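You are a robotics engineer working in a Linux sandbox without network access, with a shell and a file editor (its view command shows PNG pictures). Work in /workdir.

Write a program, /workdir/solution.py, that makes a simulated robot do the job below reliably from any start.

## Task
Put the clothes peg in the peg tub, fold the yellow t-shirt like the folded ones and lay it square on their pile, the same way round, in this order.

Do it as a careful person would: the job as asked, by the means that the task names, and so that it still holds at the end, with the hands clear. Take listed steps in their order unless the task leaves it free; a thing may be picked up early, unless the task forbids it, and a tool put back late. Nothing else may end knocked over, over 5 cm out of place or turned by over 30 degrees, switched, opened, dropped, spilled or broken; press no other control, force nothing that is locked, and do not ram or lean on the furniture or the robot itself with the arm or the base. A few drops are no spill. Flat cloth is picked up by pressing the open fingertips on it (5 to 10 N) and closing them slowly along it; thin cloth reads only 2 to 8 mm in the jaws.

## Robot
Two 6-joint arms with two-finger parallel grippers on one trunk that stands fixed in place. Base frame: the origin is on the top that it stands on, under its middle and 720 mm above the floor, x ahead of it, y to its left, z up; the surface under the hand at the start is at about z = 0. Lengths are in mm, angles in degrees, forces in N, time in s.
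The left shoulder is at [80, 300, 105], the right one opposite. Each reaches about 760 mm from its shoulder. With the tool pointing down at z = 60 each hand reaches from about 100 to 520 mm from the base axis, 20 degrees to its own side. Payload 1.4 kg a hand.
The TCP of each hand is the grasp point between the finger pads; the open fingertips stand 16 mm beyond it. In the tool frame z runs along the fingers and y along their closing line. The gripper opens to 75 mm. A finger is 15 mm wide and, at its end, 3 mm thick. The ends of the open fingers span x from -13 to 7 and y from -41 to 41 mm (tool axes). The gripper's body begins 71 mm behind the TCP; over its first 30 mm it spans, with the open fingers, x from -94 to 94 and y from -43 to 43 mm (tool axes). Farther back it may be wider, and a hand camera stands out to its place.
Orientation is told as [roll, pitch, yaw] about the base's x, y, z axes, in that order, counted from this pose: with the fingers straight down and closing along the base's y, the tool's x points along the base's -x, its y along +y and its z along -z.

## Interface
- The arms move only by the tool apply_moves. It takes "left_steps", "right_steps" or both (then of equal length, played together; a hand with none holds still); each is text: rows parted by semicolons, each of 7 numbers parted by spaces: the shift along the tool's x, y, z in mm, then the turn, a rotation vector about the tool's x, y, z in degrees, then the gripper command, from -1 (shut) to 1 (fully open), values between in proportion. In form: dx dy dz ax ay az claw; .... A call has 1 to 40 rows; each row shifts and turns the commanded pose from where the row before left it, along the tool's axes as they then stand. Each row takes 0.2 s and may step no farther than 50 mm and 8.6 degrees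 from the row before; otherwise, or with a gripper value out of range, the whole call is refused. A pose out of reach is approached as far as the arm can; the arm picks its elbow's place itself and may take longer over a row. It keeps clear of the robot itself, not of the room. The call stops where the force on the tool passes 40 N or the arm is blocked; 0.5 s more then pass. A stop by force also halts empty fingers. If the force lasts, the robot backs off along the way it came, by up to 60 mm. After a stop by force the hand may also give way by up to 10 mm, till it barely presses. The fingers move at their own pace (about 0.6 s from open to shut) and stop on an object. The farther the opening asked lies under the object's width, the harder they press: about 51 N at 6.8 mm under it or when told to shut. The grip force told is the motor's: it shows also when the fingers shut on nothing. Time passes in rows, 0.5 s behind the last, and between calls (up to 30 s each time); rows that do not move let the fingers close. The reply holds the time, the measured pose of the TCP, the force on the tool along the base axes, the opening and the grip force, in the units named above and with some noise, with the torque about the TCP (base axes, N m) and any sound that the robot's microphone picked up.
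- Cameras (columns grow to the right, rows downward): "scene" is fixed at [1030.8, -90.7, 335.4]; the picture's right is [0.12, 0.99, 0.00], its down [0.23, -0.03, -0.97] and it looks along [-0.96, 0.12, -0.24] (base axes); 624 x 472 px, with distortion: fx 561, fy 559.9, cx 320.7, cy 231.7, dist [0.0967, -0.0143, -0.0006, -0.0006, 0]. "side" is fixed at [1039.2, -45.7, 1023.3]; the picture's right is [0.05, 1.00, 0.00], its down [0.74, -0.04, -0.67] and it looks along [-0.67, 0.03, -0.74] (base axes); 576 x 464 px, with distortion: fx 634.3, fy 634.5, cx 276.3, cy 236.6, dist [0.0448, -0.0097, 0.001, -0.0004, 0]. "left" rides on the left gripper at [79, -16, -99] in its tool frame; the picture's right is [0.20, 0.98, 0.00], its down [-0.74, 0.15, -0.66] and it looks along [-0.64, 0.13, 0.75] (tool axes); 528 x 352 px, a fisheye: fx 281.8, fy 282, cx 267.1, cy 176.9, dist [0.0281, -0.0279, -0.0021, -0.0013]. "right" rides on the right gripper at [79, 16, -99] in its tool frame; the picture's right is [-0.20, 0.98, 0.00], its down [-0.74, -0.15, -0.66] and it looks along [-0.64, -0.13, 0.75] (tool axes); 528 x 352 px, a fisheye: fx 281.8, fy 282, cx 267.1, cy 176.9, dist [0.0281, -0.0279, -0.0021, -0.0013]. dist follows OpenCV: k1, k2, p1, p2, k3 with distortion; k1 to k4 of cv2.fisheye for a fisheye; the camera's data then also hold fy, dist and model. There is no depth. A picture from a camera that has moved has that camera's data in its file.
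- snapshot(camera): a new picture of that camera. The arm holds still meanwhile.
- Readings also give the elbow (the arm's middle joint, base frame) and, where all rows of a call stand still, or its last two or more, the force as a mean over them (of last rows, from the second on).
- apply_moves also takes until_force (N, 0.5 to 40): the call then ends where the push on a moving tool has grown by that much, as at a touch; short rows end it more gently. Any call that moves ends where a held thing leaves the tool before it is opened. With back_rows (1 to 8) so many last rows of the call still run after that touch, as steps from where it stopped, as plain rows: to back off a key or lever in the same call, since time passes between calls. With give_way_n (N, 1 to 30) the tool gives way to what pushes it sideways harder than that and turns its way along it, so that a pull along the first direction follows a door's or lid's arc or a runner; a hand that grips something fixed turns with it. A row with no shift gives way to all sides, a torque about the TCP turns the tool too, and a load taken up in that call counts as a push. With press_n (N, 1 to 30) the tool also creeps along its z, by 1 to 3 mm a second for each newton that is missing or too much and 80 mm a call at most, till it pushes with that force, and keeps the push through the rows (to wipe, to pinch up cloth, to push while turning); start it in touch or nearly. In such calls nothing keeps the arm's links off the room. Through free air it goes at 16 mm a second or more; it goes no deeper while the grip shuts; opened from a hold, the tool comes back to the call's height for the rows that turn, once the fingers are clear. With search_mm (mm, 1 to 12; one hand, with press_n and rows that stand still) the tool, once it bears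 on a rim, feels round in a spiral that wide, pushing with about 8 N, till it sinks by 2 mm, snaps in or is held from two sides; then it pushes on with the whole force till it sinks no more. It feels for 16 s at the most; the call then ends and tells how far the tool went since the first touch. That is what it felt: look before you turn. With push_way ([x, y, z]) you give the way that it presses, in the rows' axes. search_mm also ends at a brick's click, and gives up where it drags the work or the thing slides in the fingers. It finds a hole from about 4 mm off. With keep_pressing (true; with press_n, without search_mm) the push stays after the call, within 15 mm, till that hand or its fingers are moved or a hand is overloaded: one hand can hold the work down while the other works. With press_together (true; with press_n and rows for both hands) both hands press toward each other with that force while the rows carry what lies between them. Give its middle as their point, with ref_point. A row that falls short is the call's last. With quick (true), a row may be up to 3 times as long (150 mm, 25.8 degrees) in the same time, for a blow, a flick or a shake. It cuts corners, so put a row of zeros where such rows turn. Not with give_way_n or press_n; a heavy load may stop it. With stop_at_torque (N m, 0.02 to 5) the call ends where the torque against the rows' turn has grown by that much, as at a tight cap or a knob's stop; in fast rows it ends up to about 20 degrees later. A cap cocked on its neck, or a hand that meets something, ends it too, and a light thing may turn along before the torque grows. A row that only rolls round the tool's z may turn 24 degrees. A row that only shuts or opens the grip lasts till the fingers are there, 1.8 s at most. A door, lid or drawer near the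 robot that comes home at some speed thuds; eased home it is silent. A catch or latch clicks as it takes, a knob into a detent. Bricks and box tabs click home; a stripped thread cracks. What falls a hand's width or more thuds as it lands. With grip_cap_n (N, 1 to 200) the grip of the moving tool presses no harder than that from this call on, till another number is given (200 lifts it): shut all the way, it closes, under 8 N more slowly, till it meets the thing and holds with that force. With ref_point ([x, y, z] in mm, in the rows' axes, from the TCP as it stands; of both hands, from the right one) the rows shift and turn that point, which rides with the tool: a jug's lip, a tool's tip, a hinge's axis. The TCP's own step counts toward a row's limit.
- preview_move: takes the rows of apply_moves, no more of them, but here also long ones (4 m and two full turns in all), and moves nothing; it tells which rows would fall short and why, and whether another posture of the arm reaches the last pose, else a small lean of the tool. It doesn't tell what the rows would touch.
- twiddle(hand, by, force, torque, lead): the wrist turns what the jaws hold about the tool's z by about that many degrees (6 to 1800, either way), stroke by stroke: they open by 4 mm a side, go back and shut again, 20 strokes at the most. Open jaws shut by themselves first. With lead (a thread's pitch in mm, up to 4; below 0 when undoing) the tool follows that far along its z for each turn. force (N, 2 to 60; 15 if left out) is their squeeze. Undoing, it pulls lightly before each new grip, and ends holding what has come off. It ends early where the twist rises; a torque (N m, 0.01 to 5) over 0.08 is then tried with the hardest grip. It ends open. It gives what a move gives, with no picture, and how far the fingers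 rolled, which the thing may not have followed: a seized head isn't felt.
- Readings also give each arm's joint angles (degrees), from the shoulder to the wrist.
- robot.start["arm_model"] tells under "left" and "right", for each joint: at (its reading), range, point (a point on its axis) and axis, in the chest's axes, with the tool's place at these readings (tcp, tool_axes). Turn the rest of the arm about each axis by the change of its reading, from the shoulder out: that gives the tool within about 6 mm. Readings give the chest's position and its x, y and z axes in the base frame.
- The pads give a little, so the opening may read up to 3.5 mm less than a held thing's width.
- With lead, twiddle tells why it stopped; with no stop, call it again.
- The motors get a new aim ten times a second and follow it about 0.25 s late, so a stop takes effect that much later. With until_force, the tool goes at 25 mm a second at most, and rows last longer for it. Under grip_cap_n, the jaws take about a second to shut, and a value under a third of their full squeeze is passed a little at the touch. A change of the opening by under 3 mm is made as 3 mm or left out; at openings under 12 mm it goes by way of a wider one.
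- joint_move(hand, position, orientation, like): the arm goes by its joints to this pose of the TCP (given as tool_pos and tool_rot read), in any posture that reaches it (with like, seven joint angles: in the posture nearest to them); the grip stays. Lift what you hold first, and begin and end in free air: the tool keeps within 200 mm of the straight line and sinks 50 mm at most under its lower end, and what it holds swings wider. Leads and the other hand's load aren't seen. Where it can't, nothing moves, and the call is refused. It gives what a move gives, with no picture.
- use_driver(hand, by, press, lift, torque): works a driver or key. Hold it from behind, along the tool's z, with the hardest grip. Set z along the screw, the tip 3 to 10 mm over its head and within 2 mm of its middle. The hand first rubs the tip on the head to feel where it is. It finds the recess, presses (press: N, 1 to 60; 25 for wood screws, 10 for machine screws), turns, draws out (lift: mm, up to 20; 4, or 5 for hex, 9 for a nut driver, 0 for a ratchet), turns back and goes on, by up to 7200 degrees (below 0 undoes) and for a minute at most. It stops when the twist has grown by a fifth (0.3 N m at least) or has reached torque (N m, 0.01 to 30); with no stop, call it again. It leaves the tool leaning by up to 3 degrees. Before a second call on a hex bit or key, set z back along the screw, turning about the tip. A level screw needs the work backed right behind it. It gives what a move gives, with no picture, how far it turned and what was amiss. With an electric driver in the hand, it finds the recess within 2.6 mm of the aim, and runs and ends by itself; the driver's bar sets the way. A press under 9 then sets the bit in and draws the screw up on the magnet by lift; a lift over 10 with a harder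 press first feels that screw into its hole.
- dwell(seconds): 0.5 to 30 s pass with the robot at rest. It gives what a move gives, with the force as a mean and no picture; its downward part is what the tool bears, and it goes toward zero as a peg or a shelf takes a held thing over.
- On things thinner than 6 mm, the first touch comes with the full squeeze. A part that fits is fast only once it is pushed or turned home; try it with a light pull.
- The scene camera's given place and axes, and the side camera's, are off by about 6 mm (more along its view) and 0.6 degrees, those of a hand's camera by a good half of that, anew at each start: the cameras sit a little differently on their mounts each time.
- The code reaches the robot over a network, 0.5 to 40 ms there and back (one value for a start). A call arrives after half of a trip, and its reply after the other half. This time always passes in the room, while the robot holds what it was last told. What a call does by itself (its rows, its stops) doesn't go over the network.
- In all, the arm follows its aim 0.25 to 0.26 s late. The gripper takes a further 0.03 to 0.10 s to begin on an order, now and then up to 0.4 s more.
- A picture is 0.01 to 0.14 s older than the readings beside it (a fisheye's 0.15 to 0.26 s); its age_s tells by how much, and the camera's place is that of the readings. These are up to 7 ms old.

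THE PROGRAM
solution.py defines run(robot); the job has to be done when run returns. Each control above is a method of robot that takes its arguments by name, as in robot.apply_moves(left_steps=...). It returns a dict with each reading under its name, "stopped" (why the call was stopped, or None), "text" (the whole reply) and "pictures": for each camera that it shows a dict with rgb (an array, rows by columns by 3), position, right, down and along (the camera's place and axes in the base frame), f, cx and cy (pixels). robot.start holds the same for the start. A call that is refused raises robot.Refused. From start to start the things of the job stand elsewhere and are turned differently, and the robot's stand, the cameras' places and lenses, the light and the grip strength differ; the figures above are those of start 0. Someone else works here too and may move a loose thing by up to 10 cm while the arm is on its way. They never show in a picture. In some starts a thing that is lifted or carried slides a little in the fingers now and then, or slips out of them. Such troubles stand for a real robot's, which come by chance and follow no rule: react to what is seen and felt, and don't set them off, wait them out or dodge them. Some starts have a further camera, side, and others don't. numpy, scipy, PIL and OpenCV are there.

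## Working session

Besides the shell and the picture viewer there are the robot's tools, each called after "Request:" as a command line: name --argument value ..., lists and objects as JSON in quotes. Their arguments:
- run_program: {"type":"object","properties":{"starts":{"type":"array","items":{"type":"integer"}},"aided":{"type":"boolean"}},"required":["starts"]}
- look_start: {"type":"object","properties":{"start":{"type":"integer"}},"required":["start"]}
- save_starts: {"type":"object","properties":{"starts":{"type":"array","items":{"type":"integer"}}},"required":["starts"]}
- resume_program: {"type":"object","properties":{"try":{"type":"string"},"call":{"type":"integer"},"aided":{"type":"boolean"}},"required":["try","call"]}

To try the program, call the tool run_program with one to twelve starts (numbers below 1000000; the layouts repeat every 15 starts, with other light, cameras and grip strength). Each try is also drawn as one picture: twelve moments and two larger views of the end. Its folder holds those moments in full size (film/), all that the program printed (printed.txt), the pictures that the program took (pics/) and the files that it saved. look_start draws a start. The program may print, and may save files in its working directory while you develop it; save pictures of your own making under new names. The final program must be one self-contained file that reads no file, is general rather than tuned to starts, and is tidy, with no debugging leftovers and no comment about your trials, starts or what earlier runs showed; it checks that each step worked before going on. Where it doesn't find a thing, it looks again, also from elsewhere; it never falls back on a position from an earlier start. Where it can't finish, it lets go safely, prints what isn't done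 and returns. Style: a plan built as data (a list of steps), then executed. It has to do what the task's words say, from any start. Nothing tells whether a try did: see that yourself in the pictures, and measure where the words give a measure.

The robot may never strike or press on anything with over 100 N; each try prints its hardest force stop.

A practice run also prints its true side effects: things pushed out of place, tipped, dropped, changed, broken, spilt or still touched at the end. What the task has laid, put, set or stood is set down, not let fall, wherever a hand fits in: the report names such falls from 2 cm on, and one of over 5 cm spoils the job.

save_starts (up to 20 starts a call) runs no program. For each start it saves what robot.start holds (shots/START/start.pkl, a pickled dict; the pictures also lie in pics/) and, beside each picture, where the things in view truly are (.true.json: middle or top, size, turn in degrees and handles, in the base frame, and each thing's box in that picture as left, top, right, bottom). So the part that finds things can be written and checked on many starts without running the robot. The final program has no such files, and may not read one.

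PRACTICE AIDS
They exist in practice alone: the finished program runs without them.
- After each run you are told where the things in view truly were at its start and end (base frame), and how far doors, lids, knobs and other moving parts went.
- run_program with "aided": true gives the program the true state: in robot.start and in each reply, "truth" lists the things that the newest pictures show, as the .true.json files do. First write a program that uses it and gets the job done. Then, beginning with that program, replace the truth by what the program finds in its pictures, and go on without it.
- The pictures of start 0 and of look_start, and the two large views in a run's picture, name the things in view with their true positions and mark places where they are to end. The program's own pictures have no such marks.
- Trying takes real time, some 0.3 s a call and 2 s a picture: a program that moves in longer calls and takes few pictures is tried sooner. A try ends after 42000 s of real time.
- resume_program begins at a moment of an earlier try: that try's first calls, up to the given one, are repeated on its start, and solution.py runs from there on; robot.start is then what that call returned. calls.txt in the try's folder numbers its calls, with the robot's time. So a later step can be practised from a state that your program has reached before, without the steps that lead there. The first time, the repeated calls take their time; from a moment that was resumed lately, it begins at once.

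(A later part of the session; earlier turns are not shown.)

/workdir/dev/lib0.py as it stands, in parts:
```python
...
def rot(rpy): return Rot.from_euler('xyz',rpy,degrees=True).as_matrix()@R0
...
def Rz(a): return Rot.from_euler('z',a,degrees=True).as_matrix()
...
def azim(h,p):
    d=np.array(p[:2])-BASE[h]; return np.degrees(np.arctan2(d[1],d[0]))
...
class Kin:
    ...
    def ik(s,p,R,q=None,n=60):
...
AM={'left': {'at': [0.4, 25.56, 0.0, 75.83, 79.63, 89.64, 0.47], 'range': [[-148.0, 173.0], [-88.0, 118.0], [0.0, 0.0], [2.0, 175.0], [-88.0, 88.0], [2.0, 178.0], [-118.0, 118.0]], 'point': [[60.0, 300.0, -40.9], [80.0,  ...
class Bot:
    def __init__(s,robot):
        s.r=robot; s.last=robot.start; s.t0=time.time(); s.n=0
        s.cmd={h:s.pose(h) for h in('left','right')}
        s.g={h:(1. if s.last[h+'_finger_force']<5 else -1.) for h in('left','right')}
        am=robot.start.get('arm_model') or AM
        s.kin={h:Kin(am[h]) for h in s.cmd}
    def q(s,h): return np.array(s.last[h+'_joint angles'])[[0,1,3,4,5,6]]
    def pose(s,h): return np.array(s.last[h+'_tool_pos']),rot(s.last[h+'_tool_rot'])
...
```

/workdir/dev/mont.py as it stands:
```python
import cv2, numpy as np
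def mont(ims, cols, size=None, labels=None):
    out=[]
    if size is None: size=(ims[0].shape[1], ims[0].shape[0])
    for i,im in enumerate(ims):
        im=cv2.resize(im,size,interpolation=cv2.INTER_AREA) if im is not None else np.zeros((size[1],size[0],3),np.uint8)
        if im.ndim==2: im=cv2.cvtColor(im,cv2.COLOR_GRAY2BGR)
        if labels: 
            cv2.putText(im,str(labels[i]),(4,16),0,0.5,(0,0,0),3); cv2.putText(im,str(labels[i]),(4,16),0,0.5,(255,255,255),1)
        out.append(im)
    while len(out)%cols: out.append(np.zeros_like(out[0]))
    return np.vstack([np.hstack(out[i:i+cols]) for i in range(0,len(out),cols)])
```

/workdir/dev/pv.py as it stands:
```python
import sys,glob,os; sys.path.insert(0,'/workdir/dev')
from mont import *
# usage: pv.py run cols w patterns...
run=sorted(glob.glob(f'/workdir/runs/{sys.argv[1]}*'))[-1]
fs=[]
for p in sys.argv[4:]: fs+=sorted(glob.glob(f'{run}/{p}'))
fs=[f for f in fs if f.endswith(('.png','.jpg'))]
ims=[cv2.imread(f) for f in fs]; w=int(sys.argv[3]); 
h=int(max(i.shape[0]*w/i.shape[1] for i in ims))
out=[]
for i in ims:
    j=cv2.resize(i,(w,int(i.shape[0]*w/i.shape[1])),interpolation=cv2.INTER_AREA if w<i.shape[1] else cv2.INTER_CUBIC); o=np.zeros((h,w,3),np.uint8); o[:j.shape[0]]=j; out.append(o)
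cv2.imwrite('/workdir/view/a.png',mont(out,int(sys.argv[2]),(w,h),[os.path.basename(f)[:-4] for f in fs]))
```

Request:
resume_program --try "005_start15" --call 11 --aided true

```text
start 15: the program ran to its end; ended at 37 s after 24 calls; force stops 0; side effects: st tee is still touched; picture: runs/006_start15/film.png
truly, at the start (base frame, mm): clothes peg middle [438.0, -93.0, 9.0], turned 17.0 degrees; tub top [285.0, -222.0, 4.0], turned 76.0 degrees; yellow t-shirt middle [300.0, 235.0, 26.0], its own corners (two of the hem, then the upper outer ends) [[351.0, 266.0, 6.0], [332.0, 216.0, 2.0], [285.0, 267.0, 1.0], [324.0, 91.0, 7.0]], the middle of its top edge [266.0, 191.0, 2.0], 21% lying open; peg tub middle [285.0, -222.0, 25.0], turned 76.0 degrees; price sign middle [363.0, -535.0, 48.0], turned 90.0 degrees; coin plate middle [415.0, -535.0, 38.0], turned 90.0 degrees; parts block middle [383.0, -535.0, 24.0], turned 90.0 degrees; centre rod middle [310.0, -535.0, 70.0], turned 90.0 degrees; chute plate middle [475.0, -535.0, 35.0], turned 90.0 degrees; dosing wheel middle [213.0, -535.0, 21.0], turned 90.0 degrees; folded yellow t-shirt middle [216.0, 572.0, 31.0], turned 102.0 degrees; folded yellow t-shirt middle [222.0, 584.0, 52.0], turned 101.0 degrees; folded yellow t-shirt middle [220.0, 579.0, 10.0], turned 99.0 degrees; coin box middle [392.0, -661.0, 51.0], turned 105.0 degrees; domed lid middle [248.0, -665.0, 24.0], turned 90.0 degrees
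truly, at the end (base frame, mm): clothes peg middle [438.0, -93.0, 9.0], turned 17.0 degrees; tub top [285.0, -222.0, 4.0], turned 76.0 degrees; yellow t-shirt middle [466.0, 69.0, 363.0], its own corners (two of the hem, then the upper outer ends) [[483.0, 166.0, 485.0], [516.0, 174.0, 306.0], [449.0, 47.0, 121.0], [397.0, -23.0, 283.0]], the middle of its top edge [494.0, 11.0, 242.0], 10% lying open
truly, parts that move: window handle turns from 0 (shut) to 90 (open) degrees: 0 at the start, 0 to 0 on the way, 0 at the end
-5.2, -5.3, -6.6] op 75.0 0.0
    T [[436.0, 55.0, 511.0], [452.0, 126.0, 381.0], [327.0, 91.0, 125.0], [408.0, 33.0, 192.0]] [409.0, 96.0, 159.0] 0.09 590.0
[9 59s] snap ('right',)
[10 75s sim 24.1] close stop  []
     r [474.3, 53.0, 396.7] [150.8, -87.6, -110.6] cmd [473.  53. 396.] F [-0.2, 1.2, -0.1] op 2.2 50.5
    T [[439.0, 50.0, 513.0], [469.0, 93.0, 375.0], [381.0, 100.0, 114.0], [404.0, 8.0, 201.0]] [488.0, 70.0, 159.0] 0.1 590.0
[11 85s sim 25.2] release stop  []
     l [374.1, 61.4, 564.1] [178.8, -66.7, 144.1] cmd [380.  60. 560.] F [0.1, 0.2, -0.1] op 75.0 0.0
    T [[421.0, 77.0, 380.0], [359.0, 87.0, 208.0], [413.0, 77.0, 53.0], [403.0, 5.0, 201.0]] [499.0, 72.0, 157.0] 0.11 493.0
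  !! unreachable swap left 1 3 [-53. -51. 111.  88.   2. -61.] 9
  !! unreachable swap left 1 4 [ -52.  -40.  104.   88.    6. -108.] 191
[12 121s sim 28.2] swap stop  []
     l [217.7, 234.4, 336.1] [95.1, -88.6, -130.2] cmd [200. 230. 300.] F [0.4, 0.6, 3.2] op 75.0 0.0
     r [418.9, 0.1, 512.0] [179.5, -74.0, -139.8] cmd [400. -20. 560.] F [1.5, 0.0, -4.2] op 2.2 51.2
    T [[361.0, 23.0, 489.0], [318.0, 41.0, 310.0], [374.0, 19.0, 163.0], [388.0, -35.0, 307.0]] [439.0, 35.0, 277.0] 0.12 597.0
[15 124s] snap ('side', 'scene', 'left')
[16 146s sim 30.3] pre stop  []
     l [289.0, 94.5, 527.4] [-12.6, -81.7, -29.1] cmd [281.  96. 518.] F [0.2, 1.6, -4.0] op 75.0 0.1
    T [[361.0, 23.0, 489.0], [316.0, 41.0, 310.0], [385.0, 23.0, 163.0], [387.0, -36.0, 307.0]] [443.0, 30.0, 277.0] 0.12 597.0
[18 148s] snap ('left', 'scene')
[19 169s sim 32.1] in stop  []
     l [367.7, 25.3, 508.6] [-0.7, -80.7, -40.5] cmd [372.  13. 496.] F [-5.4, 4.5, -5.8] op 74.8 0.1
    T [[370.0, 12.0, 487.0], [347.0, 17.0, 309.0], [404.0, -2.0, 163.0], [397.0, -57.0, 309.0]] [460.0, -3.0, 278.0] 0.11 596.0
[20 170s] snap ('left',)
[21 201s sim 34.5] close stop  []
     l [375.0, 18.2, 506.4] [0.2, -80.9, -41.8] cmd [368.  25. 509.] F [-0.6, 1.5, 1.5] op 7.6 32.9
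    T [[374.0, 14.0, 486.0], [371.0, 6.0, 305.0], [397.0, 16.0, 164.0], [395.0, -52.0, 308.0]] [455.0, 13.0, 276.0] 0.09 592.0
[22 245s sim 37.2] spread stop  []
     l [478.3, 176.9, 501.6] [171.0, -77.0, 164.1] cmd [480. 270. 520.] F [-2.7, -15.1, -0.6] op 7.0 29.4
     r [469.4, 15.9, 477.0] [-174.4, -76.8, -142.4] cmd [480. -40. 520.] F [1.8, 13.6, -1.3] op 2.5 50.7
    T [[483.0, 166.0, 485.0], [517.0, 184.0, 308.0], [451.0, 45.0, 122.0], [398.0, -23.0, 283.0]] [496.0, 8.0, 243.0] 0.1 553.0
[24 248s] snap ('side', 'scene')
```

```bash
cd /workdir; python3 dev/pv.py 006 4 480 'pics/*'; head -22 runs/006*/printed.txt | cut -c1-200
```

```text
[0 0s sim 16.0] start stop  ['taken']
     l [436.1, 149.4, 553.3] [-179.6, -66.8, 157.9] cmd [436. 149. 553.] F [-1.0, 0.4, -3.3] op 6.2 8.6
     r [330.4, -298.6, 251.5] [-0.1, -40.0, 0.1] cmd [ 330. -299.  252.] F [0.6, 0.6, 0.6] op 75.0 0.0
    T [[501.0, 144.0, 504.0], [526.0, 155.0, 366.0], [477.0, 175.0, 110.0], [537.0, 153.0, 191.0]] [436.0, 99.0, 139.0] 0.09 585.0
  !! unreachable centre right 0 7 [ -51.  -37.   94.   88.    5. -100.] 189
[1 21s sim 18.2] centre stop  []
     l [375.7, 60.7, 558.8] [179.3, -67.6, 143.6] cmd [380.  60. 560.] F [-2.1, 3.1, -6.9] op 6.2 8.7
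     r [220.3, -240.7, 327.4] [-19.3, -81.9, 56.7] cmd [ 200. -230.  330.] F [0.7, 1.6, -4.4] op 75.0 0.0
    T [[435.0, 36.0, 507.0], [459.0, 37.0, 369.0], [419.0, 67.0, 114.0], [466.0, 24.0, 192.0]] [360.0, 4.0, 144.0] 0.1 590.0
[4 24s] snap ('side', 'scene', 'right')
[5 38s sim 20.5] pre stop  []
     r [370.8, -35.5, 360.9] [44.4, -85.5, -4.3] cmd [375. -33. 379.] F [-1.0, -2.0, -0.9] op 75.0 0.0
    T [[436.0, 37.0, 508.0], [463.0, 44.0, 370.0], [426.0, 75.0, 116.0], [472.0, 37.0, 195.0]] [366.0, 12.0, 143.0] 0.09 590.0
[7 40s] snap ('right', 'scene')
[8 57s sim 22.3] in stop  []
     r [473.3, 53.2, 395.9] [144.5, -87.7, -104.4] cmd [474.  54. 380.] F [-5.2, -5.3, -6.6] op 75.0 0.0
    T [[436.0, 55.0, 511.0], [452.0, 126.0, 381.0], [327.0, 91.0, 125.0], [408.0, 33.0, 192.0]] [409.0, 96.0, 159.0] 0.09 590.0
[9 59s] snap ('right',)
[10 75s sim 24.1] close stop  []
     r [474.3, 53.0, 396.7] [150.8, -87.6, -110.6] cmd [473.  53. 396.] F [-0.2, 1.2, -0.1] op 2.2 50.5
    T [[439.0, 50.0, 513.0], [469.0, 93.0, 375.0], [381.0, 100.0, 114.0], [404.0, 8.0, 201.0]] [488.0, 70.0, 159.0] 0.1 590.0
[11 85s sim 25.2] release stop  []
```

View /workdir/view/a.png

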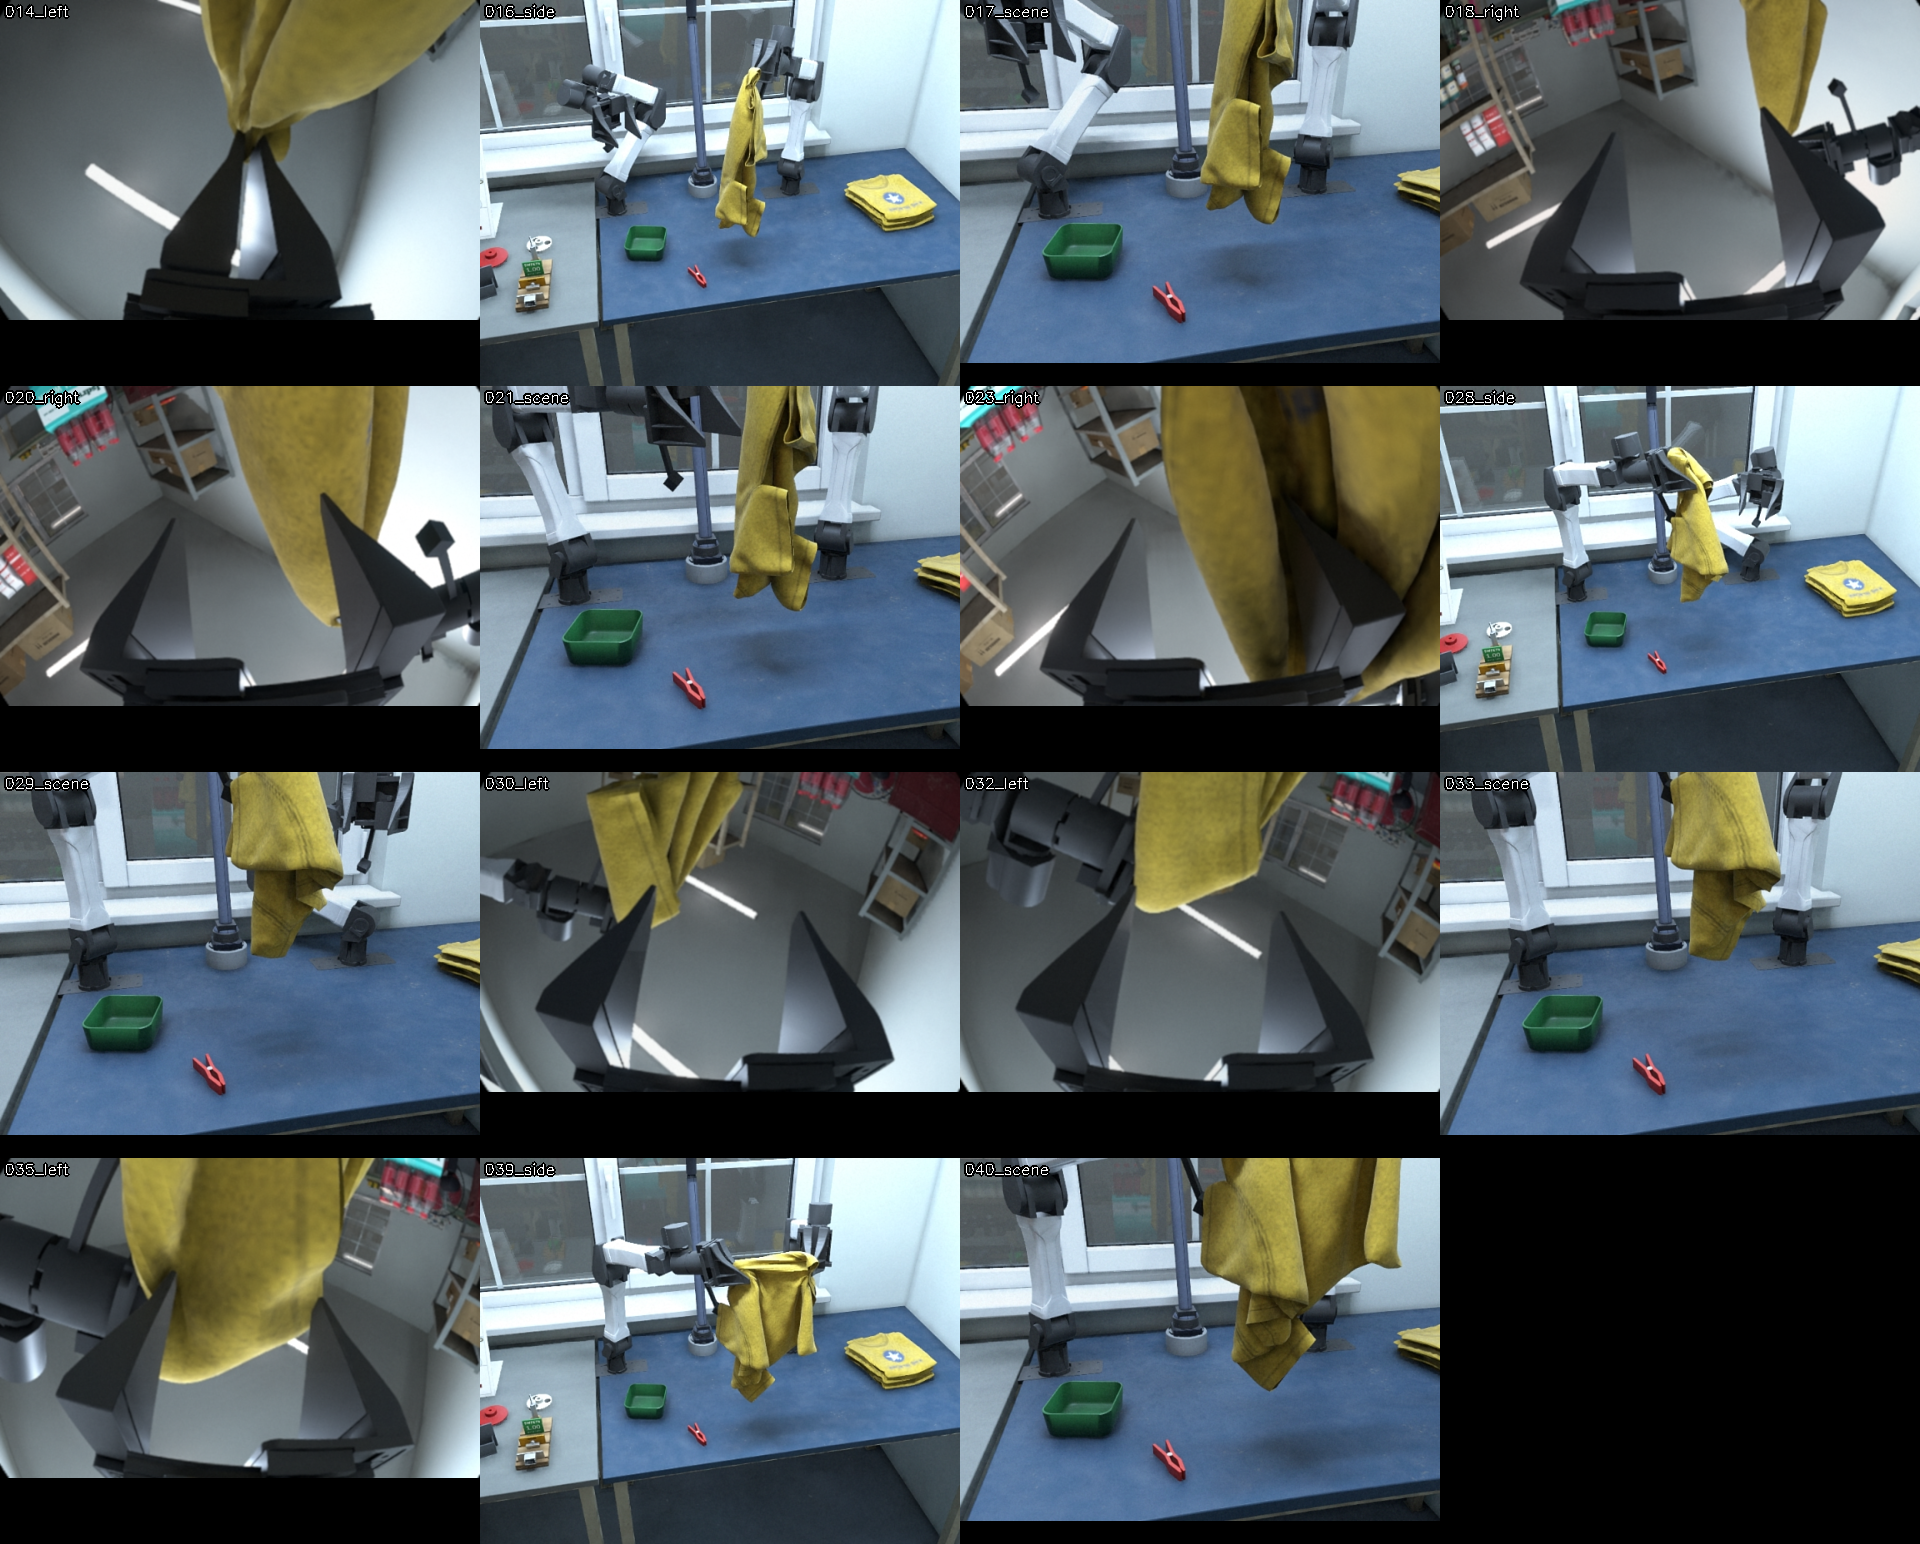

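```bash
cd /workdir; python3 - <<'E'
s=open('dev/lib0.py').read()
head=s[:s.index('class Bot:')]
body='''
def orient(hd,tilt,side=0): return Rz(hd)@rot([0,-tilt,0])@Rz(side)
def W(p=None,hd=None,tilt=None,g=None,side=None): return dict(p=p,hd=hd,tilt=tilt,g=g,side=side)
def wrap(a): return (a+180)%360-180
class Bot:
    """poses are (position, heading relative to the arm's azimuth if hd is ('r',x), tilt)"""
    def __init__(s,robot):
        s.r=robot; s.last=robot.start; s.t0=time.time(); s.n=0
        s.cmd={h:s.pose(h) for h in('left','right')}
        s.g={h:(s.last[h+'_opening']/37.5-1 if s.last[h+'_finger_force']<5 else -1.) for h in('left','right')}
        am=robot.start.get('arm_model') or AM
        s.kin={h:Kin(am[h]) for h in s.cmd}
    def q(s,h): return np.array(s.last[h+'_joint angles'])[[0,1,3,4,5,6]]
    def pose(s,h): return np.array(s.last[h+'_tool_pos']),rot(s.last[h+'_tool_rot'])
    def ang(s,h,R=None):
        R=s.cmd[h][1] if R is None else R
        y=R[:,1]; hd=np.degrees(np.arctan2(-y[0],y[1])); z=Rz(-hd)@R[:,2]
        return hd,np.degrees(np.arctan2(z[0],-z[2]))
    def log(s,tag='',hands=('left','right')):
        L=s.last
        print(f"[{s.n} {time.time()-s.t0:.0f}s sim {L['clock']}] {tag}",L['stopped'] or '', *[l for l in L['text'].split('\\n') if not l.startswith(('left','right','chest','clock'))],
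          *[f"| {h[0]} {np.round(L[h+'_tool_pos'])} {np.round(s.ang(h,s.pose(h)[1]))} d{np.round(s.pose(h)[0]-s.cmd[h][0])} F{np.round(L[h+'_ft_force'])} op {L[h+'_opening']} {L[h+'_finger_force']}" for h in hands])
        t=s.shirt()
        if t: print('    T',np.array(t['own_corners']).astype(int).tolist(),t['neck'],t['lies_open'],t['top_z'])
    def shirt(s):
        for t in s.last.get('truth',[]) or []:
            if t['name']=='yellow t-shirt': s.T=t
        return getattr(s,'T',None)
    def corner(s,i): return np.array(s.shirt()['own_corners'][i] if i<4 else s.shirt()['neck'])
    def mintilt(s,h,p,hd,t0=0):
        for t in np.arange(t0,135,5):
            q,e=s.kin[h].ik(np.array(p,float),orient(hd,t),s.kin[h].at+[ (azim(h,p))*(-1 if h=='left' else 1),0,0,0,0,0])
            if e<1 and abs(q[3])<84 and q[2]>25: return t
        print('  !! no tilt',h,p,hd); return 90
    def go(s,tag='',speed=45,tail=0,**kw):
        ways={h:kw.pop(h) for h in('left','right') if h in kw}
        rows={h:[] for h in ways}; q={h:s.q(h) for h in ways}
        for i in range(len(next(iter(ways.values())))):
            n=1; seg={}
            for h in ways:
                w=ways[h][i]; a,A=s.cmd[h]; hd0,t0=s.ang(h)
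                p=a if w['p'] is None else np.array(w['p'],float)
                hd=hd0 if w['hd'] is None else (azim(h,p) if w['hd']=='r' else w['hd'])
                t=t0 if w['tilt'] is None else w['tilt']
                if isinstance(t,str): t=s.mintilt(h,p,hd,float(t[1:] or 0))
                R=orient(hd,t) if not(w['hd'] is None and w['tilt'] is None) else A
                seg[h]=(a,A,hd0,t0,p,hd0+wrap(hd-hd0),t,R)
                n=max(n,np.linalg.norm(p-a)/speed,np.hypot(wrap(hd-hd0),t-t0)/(24 if kw.get('quick') else 8))
            n=int(np.ceil(n))
            for h in ways:
                a,A,hd0,t0,p,hd,t,R=seg[h]
                if ways[h][i]['g'] is not None: s.g[h]=ways[h][i]['g']
                C=A; E=Rot.from_matrix(orient(hd0,t0).T@A).as_rotvec(); E1=Rot.from_matrix(orient(hd,t).T@R).as_rotvec()
                for k in range(1,n+1):
                    f=k/n; D=orient(hd0+(hd-hd0)*f,t0+(t-t0)*f)@Rot.from_rotvec(E*(1-f)+E1*f).as_matrix()
                    rows[h].append([*(C.T@(p-a)/n),*np.degrees(Rot.from_matrix(C.T@D).as_rotvec()),s.g[h]]); C=D
                    q[h],e=s.kin[h].ik(a+(p-a)*f,C,q[h])
                    if e>2: print('  !! unreachable',tag,h,i,k,np.round(q[h]),round(e))
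                s.cmd[h]=(p,R)
        for h in ways: rows[h]+=[[0]*6+[s.g[h]]]*tail
        N=len(next(iter(rows.values())))
        for k in range(0,N,40):
            a={h+'_steps':'; '.join(' '.join(f'{v:.3f}' for v in r) for r in rows[h][k:k+40]) for h in ways}
            s.last=s.r.apply_moves(**a,**kw); s.n+=1
            if s.last['stopped']: break
        s.log(tag,list(ways))
        for h in ways:
            if s.last['stopped'] or 'press_n' in kw or np.linalg.norm(s.pose(h)[0]-s.cmd[h][0])>25: s.cmd[h]=s.pose(h)
        return s.last
    def snap(s,*cams):
        out=[]
        for c in cams:
            r=s.r.snapshot(camera=c); s.n+=1; out.append(r['pictures'][c]); s.last={**s.last,'truth':r.get('truth')}
        print(f'[{s.n} {time.time()-s.t0:.0f}s] snap',cams)
        return out
    def pinch(s,grabs,op=45,press=6):
        """grabs: {hand:(xy of fingertips, heading)}"""
        ways={}
        for h,(xy,hd) in grabs.items():
            t=max(s.mintilt(h,(xy[0],xy[1],90),hd),s.mintilt(h,(xy[0],xy[1],15),hd)); R=orient(hd,t)
            tip=np.array([xy[0],xy[1],xy[2] if len(xy)>2 else 0.]); p=tip-R@[0,0,16]+[0,0,7*np.sin(np.radians(t))]
            ways[h]=[W(p+[0,0,90],hd,'a%d'%t,op/37.5-1),W(p+[0,0,12],hd,t)]
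        s.go('over',**ways)
        s.go('press',**{h:[W()]*3 for h in grabs},press_n=press)
        s.go('pinch',**{h:[W(g=op/37.5*f-1) for f in (.66,.33,0)] for h in grabs},press_n=press)
'''
open('dev/lib1.py','w').write(head+body)
E
cat > dev/e3.py <<'E'
def run(robot):
    b=Bot(robot); b.log('start')
    b.go('park',left=[W((330,380,250),'r','a',1)],right=[W((330,-100,180),'r','a',1)])
    c=b.corner(3); m=np.array(b.shirt()['centre']); d=(m-c)[:2]; d/=np.linalg.norm(d)
    xy=c[:2]+d*18
    b.pinch({'right':(xy,azim('right',xy))})
    b.go('lift',right=[W((*xy,150),'r','a'),W((xy[0],xy[1]+30,400),'r','a'),W((340,130,590),'r','a')],tail=2)
    b.snap('side','scene')
    b.go('lay',right=[W((340,230,480),'r','a'),W((340,60,300),'r','a'),W((330,-140,110),'r','a')],tail=1)
    b.snap('side','scene')
E
cat dev/lib1.py dev/e3.py > solution.py
```

```text
(no output)
```

Request:
run_program --starts '[15,11,8]' --aided true

```text
start 15: the program ran to its end; ended at 18 s after 10 calls; force stops 0; side effects: st tee is still touched; picture: runs/007_start15/film.png
truly, at the start (base frame, mm): clothes peg middle [438.0, -93.0, 9.0], turned 17.0 degrees; tub top [285.0, -222.0, 4.0], turned 76.0 degrees; yellow t-shirt middle [300.0, 235.0, 26.0], its own corners (two of the hem, then the upper outer ends) [[351.0, 266.0, 6.0], [332.0, 216.0, 2.0], [285.0, 267.0, 1.0], [324.0, 91.0, 7.0]], the middle of its top edge [266.0, 191.0, 2.0], 21% lying open; peg tub middle [285.0, -222.0, 25.0], turned 76.0 degrees; price sign middle [363.0, -535.0, 48.0], turned 90.0 degrees; coin plate middle [415.0, -535.0, 38.0], turned 90.0 degrees; parts block middle [383.0, -535.0, 24.0], turned 90.0 degrees; centre rod middle [310.0, -535.0, 70.0], turned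 90.0 degrees; chute plate middle [475.0, -535.0, 35.0], turned 90.0 degrees; dosing wheel middle [213.0, -535.0, 21.0], turned 90.0 degrees; folded yellow t-shirt middle [216.0, 572.0, 31.0], turned 102.0 degrees; folded yellow t-shirt middle [222.0, 584.0, 52.0], turned 101.0 degrees; folded yellow t-shirt middle [220.0, 579.0, 10.0], turned 99.0 degrees; coin box middle [392.0, -661.0, 51.0], turned 105.0 degrees; domed lid middle [248.0, -665.0, 24.0], turned 90.0 degrees
truly, at the end (base frame, mm): clothes peg middle [438.0, -93.0, 9.0], turned 17.0 degrees; tub top [285.0, -222.0, 4.0], turned 76.0 degrees; yellow t-shirt middle [350.0, 129.0, 25.0], its own corners (two of the hem, then the upper outer ends) [[323.0, 172.0, 2.0], [376.0, 192.0, 2.0], [266.0, 309.0, 1.0], [330.0, -136.0, 92.0]], the middle of its top edge [280.0, 88.0, 2.0], 39% lying open; peg tub middle [285.0, -222.0, 25.0], turned 76.0 degrees; folded yellow t-shirt middle [222.0, 584.0, 52.0], turned 101.0 degrees; folded yellow t-shirt middle [216.0, 572.0, 31.0], turned 102.0 degrees; folded yellow t-shirt middle [220.0, 579.0, 10.0], turned 99.0 degrees; centre rod middle [310.0, -535.0, 70.0], turned 90.0 degrees; price sign middle [363.0, -535.0, 48.0], turned 90.0 degrees; coin plate middle [415.0, -535.0, 38.0], turned 90.0 degrees; parts block middle [383.0, -535.0, 24.0], turned 90.0 degrees; chute plate middle [475.0, -535.0, 35.0], turned 90.0 degrees; dosing wheel middle [213.0, -535.0, 21.0], turned 90.0 degrees
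[0 0s sim 0.0] start  | l [398. 296. 114.] [ 0. -1.] d[0. 0. 0.] F[ 0.  0. -0.] op 75.0 0.1 | r [ 396. -297.  121.] [ 0. -2.] d[0. 0. 0.] F[-1. -0.  0.] op 75.0 0.0
    T [[351, 266, 6], [332, 216, 2], [285, 267, 1], [324, 91, 7]] [266.0, 191.0, 2.0] 0.21 80.0
[1 2s sim 1.8] park  | l [332. 379. 249.] [16. 25.] d[ 2. -1. -1.] F[-1.  1. -4.] op 75.0 0.0 | r [329. -98. 183.] [37. 11.] d[-1.  2.  3.] F[3. 2. 2.] op 75.0 0.1
    T [[351, 266, 6], [332, 216, 2], [285, 267, 1], [324, 91, 7]] [266.0, 191.0, 2.0] 0.21 80.0
[2 11s sim 3.8] over  | r [316. 103.  32.] [57. 15.] d[-3. -2.  2.] F[-1. -2.  1.] op 45.1 0.2
    T [[351, 266, 6], [332, 216, 2], [285, 267, 1], [325, 92, 7]] [266.0, 191.0, 2.0] 0.21 80.0
[3 35s sim 4.9] press  | r [316. 104.  26.] [57. 15.] d[-3. -1. -3.] F[-4. -9. -2.] op 45.1 0.0
    T [[351, 266, 6], [332, 216, 2], [285, 267, 1], [326, 92, 5]] [266.0, 191.0, 2.0] 0.21 80.0
[4 97s sim 8.5] pinch  | r [324. 113.  19.] [58. 17.] d[ 8.  9. -7.] F[-1. -2.  7.] op 2.0 51.3
    T [[352, 269, 6], [331, 217, 2], [285, 267, 1], [318, 114, 0]] [266.0, 191.0, 2.0] 0.2 79.0
[5 207s sim 13.2] lift  | r [353. 148. 554.] [ 57. 106.] d[ 13.  18. -36.] F[-2. -3. -3.] op 2.0 51.4
    T [[340, 190, 204], [380, 167, 45], [281, 192, 96], [355, 164, 551]] [340.0, 113.0, 341.0] 0.15 583.0
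[7 210s] snap ('side', 'scene')
[8 281s sim 17.9] lay  | r [ 341. -130.  117.] [31.  2.] d[11. 10.  7.] F[0. 0. 0.] op 2.0 50.5
    T [[323, 172, 2], [376, 192, 2], [266, 309, 1], [330, -136, 92]] [280.0, 88.0, 2.0] 0.38 109.0
[10 283s] snap ('side', 'scene')

start 11: the program ran to its end; ended at 20 s after 10 calls; force stops 0; side effects: none; picture: runs/007_start11/film.png
truly, at the start (base frame, mm): clothes peg middle [265.0, -49.0, 9.0], turned -107.0 degrees; tub top [407.0, -221.0, 4.0], turned 109.0 degrees; yellow t-shirt middle [321.0, 227.0, 26.0], its own corners (two of the hem, then the upper outer ends) [[363.0, 269.0, 6.0], [356.0, 216.0, 2.0], [299.0, 254.0, 1.0], [378.0, 92.0, 7.0]], the middle of its top edge [298.0, 176.0, 2.0], 20% lying open; peg tub middle [407.0, -221.0, 25.0], turned 109.0 degrees; folded yellow t-shirt middle [290.0, 500.0, 52.0], turned 95.0 degrees; folded yellow t-shirt middle [283.0, 489.0, 31.0], turned 96.0 degrees; price sign middle [363.0, -535.0, 48.0], turned 90.0 degrees; coin plate middle [415.0, -535.0, 38.0], turned 90.0 degrees; folded yellow t-shirt middle [288.0, 498.0, 10.0], turned 94.0 degrees; parts block middle [383.0, -535.0, 24.0], turned 90.0 degrees; chute plate middle [475.0, -535.0, 35.0], turned 90.0 degrees; centre rod middle [310.0, -535.0, 70.0], turned 90.0 degrees; dosing wheel middle [213.0, -535.0, 21.0], turned 90.0 degrees; coin box middle [392.0, -661.0, 51.0], turned 105.0 degrees; domed lid middle [248.0, -665.0, 24.0], turned 90.0 degrees
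truly, at the end (base frame, mm): clothes peg middle [265.0, -49.0, 9.0], turned -107.0 degrees; tub top [407.0, -221.0, 4.0], turned 109.0 degrees; yellow t-shirt middle [327.0, 230.0, 24.0], its own corners (two of the hem, then the upper outer ends) [[364.0, 273.0, 6.0], [357.0, 218.0, 2.0], [299.0, 253.0, 1.0], [418.0, 113.0, 3.0]], the middle of its top edge [301.0, 173.0, 2.0], 21% lying open; peg tub middle [407.0, -221.0, 25.0], turned 109.0 degrees; folded yellow t-shirt middle [290.0, 500.0, 52.0], turned 95.0 degrees; folded yellow t-shirt middle [283.0, 489.0, 31.0], turned 96.0 degrees; folded yellow t-shirt middle [288.0, 498.0, 10.0], turned 94.0 degrees; centre rod middle [310.0, -535.0, 70.0], turned 90.0 degrees; price sign middle [363.0, -535.0, 48.0], turned 90.0 degrees; coin plate middle [415.0, -535.0, 38.0], turned 90.0 degrees; parts block middle [383.0, -535.0, 24.0], turned 90.0 degrees; chute plate middle [475.0, -535.0, 35.0], turned 90.0 degrees; dosing wheel middle [213.0, -535.0, 21.0], turned 90.0 degrees
[0 0s sim 0.0] start  | l [398. 297. 113.] [ 0. -1.] d[0. 0. 0.] F[-0. -1.  0.] op 75.0 0.2 | r [ 398. -297.  120.] [-0. -2.] d[0. 0. 0.] F[0. 0. 0.] op 75.0 0.1
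    T [[363, 269, 6], [356, 216, 2], [299, 254, 1], [378, 92, 7]] [298.0, 176.0, 2.0] 0.2 80.0
[1 2s sim 1.8] park  | l [331. 382. 248.] [16. 25.] d[ 1.  2. -2.] F[2. 0. 1.] op 75.0 0.1 | r [328. -99. 180.] [37. 10.] d[-2.  1.  0.] F[-5. -5. -5.] op 75.0 0.0
    T [[363, 269, 6], [356, 216, 2], [299, 254, 1], [378, 92, 7]] [298.0, 176.0, 2.0] 0.2 80.0
[2 15s sim 3.8] over  | r [369. 104.  30.] [52. 20.] d[1. 0. 1.] F[ 8. 10.  2.] op 45.0 0.0
    T [[363, 269, 6], [356, 216, 2], [299, 254, 1], [380, 95, 6]] [298.0, 176.0, 2.0] 0.2 80.0
[3 39s sim 4.9] press  | r [370. 105.  26.] [52. 20.] d[ 2.  1. -4.] F[1. 1. 2.] op 45.0 0.2
    T [[363, 269, 6], [356, 216, 2], [299, 254, 1], [381, 96, 5]] [298.0, 176.0, 2.0] 0.2 80.0
[4 157s sim 10.6] pinch  | r [386. 128.  17.] [53. 25.] d[16. 23. -8.] F[-3. -3.  8.] op 0.0 44.5
    T [[364, 273, 6], [357, 218, 2], [299, 253, 1], [419, 116, 4]] [301.0, 173.0, 2.0] 0.21 78.0
[5 203s sim 15.1] lift  | r [361. 158. 551.] [ 57. 105.] d[ 21.  28. -39.] F[2. 2. 2.] op 0.0 44.3
    T [[364, 273, 6], [357, 218, 2], [299, 253, 1], [418, 113, 3]] [301.0, 173.0, 2.0] 0.21 77.0
[7 205s] snap ('side', 'scene')
[8 209s sim 19.8] lay  | r [ 332. -138.  113.] [31.  1.] d[2. 2. 3.] F[5. 2. 2.] op 0.0 44.8
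    T [[364, 273, 6], [357, 218, 2], [299, 253, 1], [418, 113, 3]] [301.0, 173.0, 2.0] 0.21 77.0
[10 210s] snap ('side', 'scene')

start 8: the program ran to its end; ended at 17 s after 10 calls; force stops 0; side effects: st tee is still touched; picture: runs/007_start8/film.png
truly, at the start (base frame, mm): clothes peg middle [486.0, -260.0, 9.0], turned 110.0 degrees; tub top [327.0, -165.0, 4.0], turned 27.0 degrees; yellow t-shirt middle [279.0, 263.0, 26.0], its own corners (two of the hem, then the upper outer ends) [[337.0, 276.0, 6.0], [303.0, 234.0, 2.0], [275.0, 297.0, 1.0], [254.0, 119.0, 7.0]], the middle of its top edge [232.0, 232.0, 2.0], 21% lying open; peg tub middle [327.0, -165.0, 25.0], turned 27.0 degrees; price sign middle [363.0, -535.0, 48.0], turned 90.0 degrees; coin plate middle [415.0, -535.0, 38.0], turned 90.0 degrees; parts block middle [383.0, -535.0, 24.0], turned 90.0 degrees; chute plate middle [475.0, -535.0, 35.0], turned 90.0 degrees; centre rod middle [310.0, -535.0, 70.0], turned 90.0 degrees; folded yellow t-shirt middle [264.0, 559.0, 52.0], turned 65.0 degrees; folded yellow t-shirt middle [259.0, 555.0, 31.0], turned 67.0 degrees; folded yellow t-shirt middle [266.0, 557.0, 10.0], turned 64.0 degrees; dosing wheel middle [213.0, -535.0, 21.0], turned 90.0 degrees; coin box middle [392.0, -661.0, 51.0], turned 105.0 degrees; domed lid middle [248.0, -665.0, 24.0], turned 90.0 degrees
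truly, at the end (base frame, mm): clothes peg middle [486.0, -260.0, 9.0], turned 110.0 degrees; tub top [327.0, -165.0, 4.0], turned 27.0 degrees; yellow t-shirt middle [351.0, 124.0, 24.0], its own corners (two of the hem, then the upper outer ends) [[325.0, 219.0, 2.0], [412.0, 124.0, 2.0], [274.0, 194.0, 1.0], [345.0, -134.0, 96.0]], the middle of its top edge [349.0, 97.0, 1.0], 34% lying open; peg tub middle [327.0, -165.0, 25.0], turned 27.0 degrees; folded yellow t-shirt middle [264.0, 559.0, 52.0], turned 65.0 degrees; folded yellow t-shirt middle [259.0, 555.0, 31.0], turned 67.0 degrees; folded yellow t-shirt middle [266.0, 557.0, 10.0], turned 64.0 degrees; centre rod middle [310.0, -535.0, 70.0], turned 90.0 degrees; price sign middle [363.0, -535.0, 48.0], turned 90.0 degrees; coin plate middle [415.0, -535.0, 38.0], turned 90.0 degrees; parts block middle [383.0, -535.0, 24.0], turned 90.0 degrees; chute plate middle [475.0, -535.0, 35.0], turned 90.0 degrees; dosing wheel middle [213.0, -535.0, 21.0], turned 90.0 degrees
[0 0s sim 0.0] start  | l [397. 296. 104.] [ 0. -1.] d[0. 0. 0.] F[-0.  0. -0.] op 74.9 0.1 | r [ 400. -296.  117.] [-0. -1.] d[0. 0. 0.] F[-1. -0. -1.] op 74.9 0.3
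    T [[337, 276, 6], [303, 234, 2], [275, 297, 1], [254, 119, 7]] [232.0, 232.0, 2.0] 0.21 80.0
[1 1s sim 1.7] park  | l [331. 378. 246.] [16. 25.] d[ 1. -2. -4.] F[ 0. -2. -2.] op 74.9 0.0 | r [331. -98. 182.] [36. 10.] d[1. 2. 2.] F[-3. -3. -3.] op 74.9 0.0
    T [[337, 276, 6], [303, 234, 2], [275, 297, 1], [254, 119, 7]] [232.0, 232.0, 2.0] 0.21 80.0
[2 12s sim 3.9] over  | r [257. 133.  26.] [66. 15.] d[ 1.  0. -3.] F[3. 8. 2.] op 45.1 0.0
    T [[337, 276, 6], [303, 234, 2], [275, 297, 1], [255, 121, 1]] [232.0, 232.0, 2.0] 0.21 81.0
[3 34s sim 5.0] press  | r [256. 133.  25.] [66. 15.] d[ 1. -0. -4.] F[1. 4. 4.] op 45.1 0.1
    T [[337, 276, 6], [303, 234, 2], [275, 297, 1], [254, 120, 1]] [232.0, 232.0, 2.0] 0.21 80.0
[4 67s sim 7.3] pinch  | r [255. 134.  24.] [66. 15.] d[-1.  1. -1.] F[-2. -4.  5.] op 2.1 53.0
    T [[337, 276, 6], [303, 234, 2], [275, 297, 1], [269, 123, 1]] [233.0, 232.0, 2.0] 0.2 80.0
[5 140s sim 12.1] lift  | r [340. 139. 564.] [ 57. 108.] d[ -0.   9. -26.] F[-2. -4. -8.] op 2.1 53.3
    T [[352, 212, 180], [414, 143, 17], [286, 233, 59], [359, 160, 548]] [338.0, 113.0, 297.0] 0.15 565.0
[7 142s] snap ('side', 'scene')
[8 219s sim 16.7] lay  | r [ 338. -128.  114.] [31.  2.] d[ 8. 12.  4.] F[-0.  1. -0.] op 1.8 53.4
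    T [[325, 219, 2], [412, 124, 2], [274, 194, 1], [345, -134, 96]] [349.0, 97.0, 1.0] 0.34 109.0
[10 221s] snap ('side', 'scene')
```

```bash
cd /workdir; ls runs
```

```text
002_start14
003_start15
004_start15
005_start15
006_start15
007_start11
007_start15
007_start8
```

```bash
cd /workdir; cat > dev/pv.py <<'E'
import sys,glob,os; sys.path.insert(0,'/workdir/dev')
from mont import *
# usage: pv.py run cols w patterns...
fs=[]
for run in sorted(glob.glob(f'/workdir/runs/{sys.argv[1]}*')):
    g=[]
    for p in sys.argv[4:]: g+=sorted(glob.glob(f'{run}/{p}'))
    fs+=[f for f in g if f.endswith(('.png','.jpg')) and ('/000_' not in f or '000' in ' '.join(sys.argv[4:]))]
ims=[cv2.imread(f) for f in fs]; w=int(sys.argv[3]); 
h=int(max(i.shape[0]*w/i.shape[1] for i in ims))
out=[]
for i in ims:
    j=cv2.resize(i,(w,int(i.shape[0]*w/i.shape[1])),interpolation=cv2.INTER_AREA if w<i.shape[1] else cv2.INTER_CUBIC); o=np.zeros((h,w,3),np.uint8); o[:j.shape[0]]=j; out.append(o)
cv2.imwrite('/workdir/view/a.png',mont(out,int(sys.argv[2]),(w,h),[f.split('/')[3].split('start')[1]+':'+os.path.basename(f)[:-4] for f in fs]))
E
mv runs/007_start11 runs/x007_start11; python3 dev/pv.py 007 4 480 'pics/*'
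```

```text
(no output)
```

View /workdir/view/a.png

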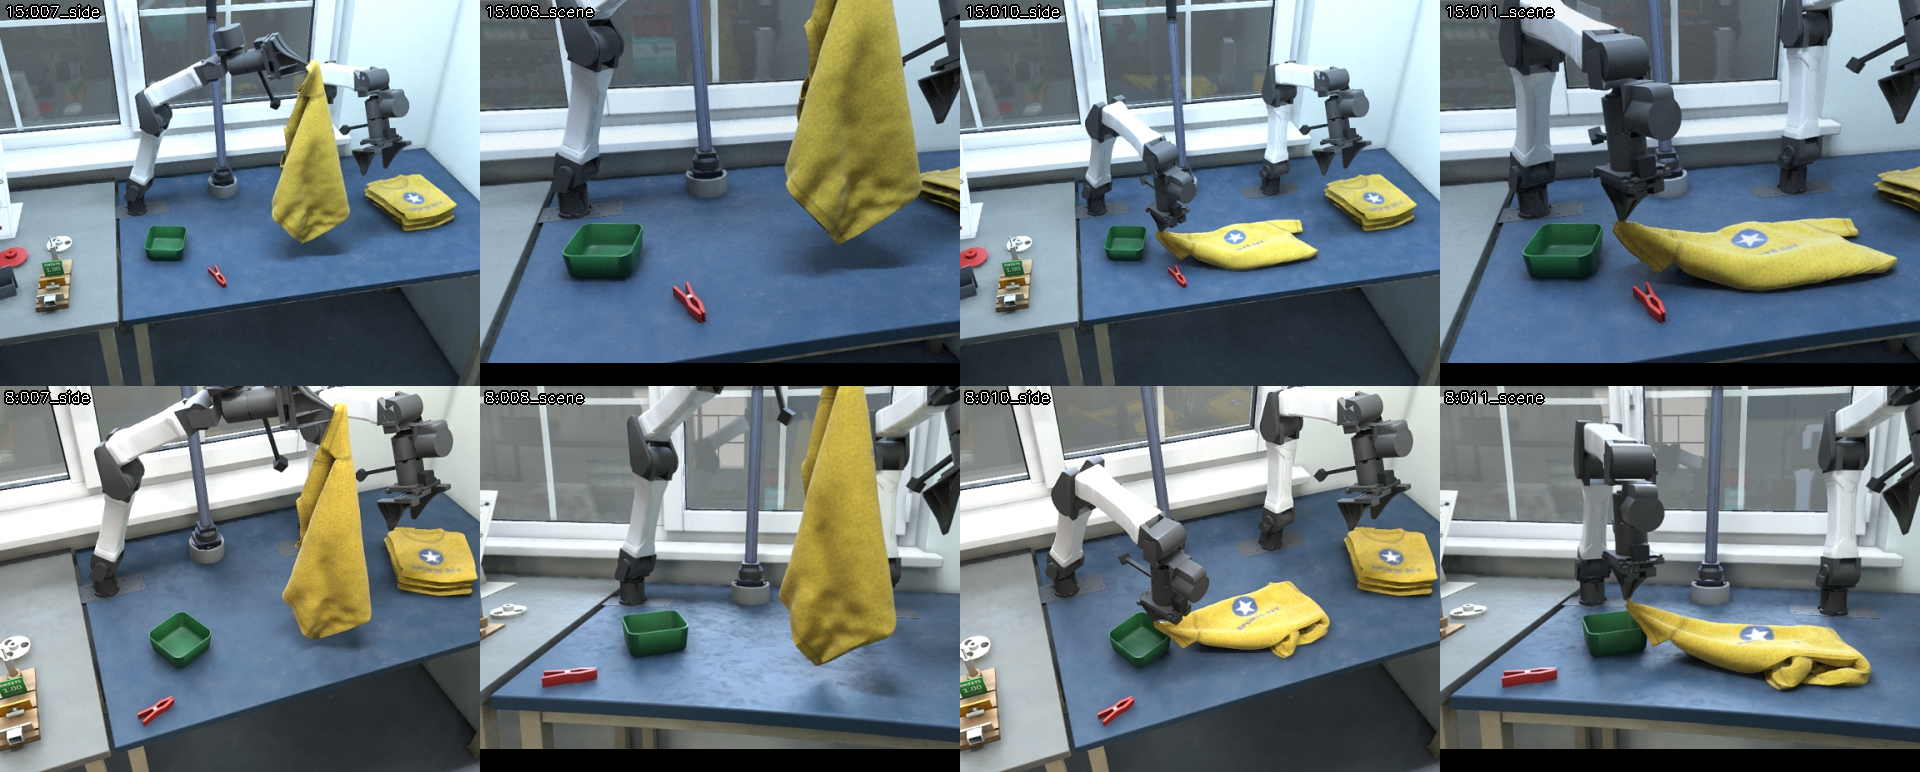

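```bash
cd /workdir; mv runs/x007_start11 runs/007_start11; cat runs/007_start15/calls.txt; cat > dev/e4.py <<'E'
def run(robot):
    b=Bot(robot); b.log('start')
    b.go('over',right=[W((340,290,545),'r','a')],left=[W((260,480,260),'r','a')],tail=1)
    b.go('lay',right=[W((340,250,470),'r','a'),W((340,100,300),'r','a'),W((330,-130,70),'r','a')],tail=1)
    b.snap('side','scene')
    c=b.corner(2); m=b.corner(3); d=(m-c)[:2]; d/=np.linalg.norm(d)
    xy=c[:2]+d*20
    b.pinch({'left':(xy,azim('left',xy))},press=5)
    b.go('lift',left=[W((*xy,100),'r','a'),W((420,320,440),0,'a')],right=[W((330,-110,140),'r','a'),W((420,-110,440),20,'a')],tail=2)
    b.snap('side','scene')
E
cat dev/lib1.py dev/e4.py > solution.py
```

```text
1 1.8 s apply_moves
2 3.8 s apply_moves
3 4.9 s apply_moves
4 8.5 s apply_moves
5 13.2 s apply_moves
6 13.2 s snapshot
7 13.3 s snapshot
8 17.9 s apply_moves
9 17.9 s snapshot
10 17.9 s snapshot
```

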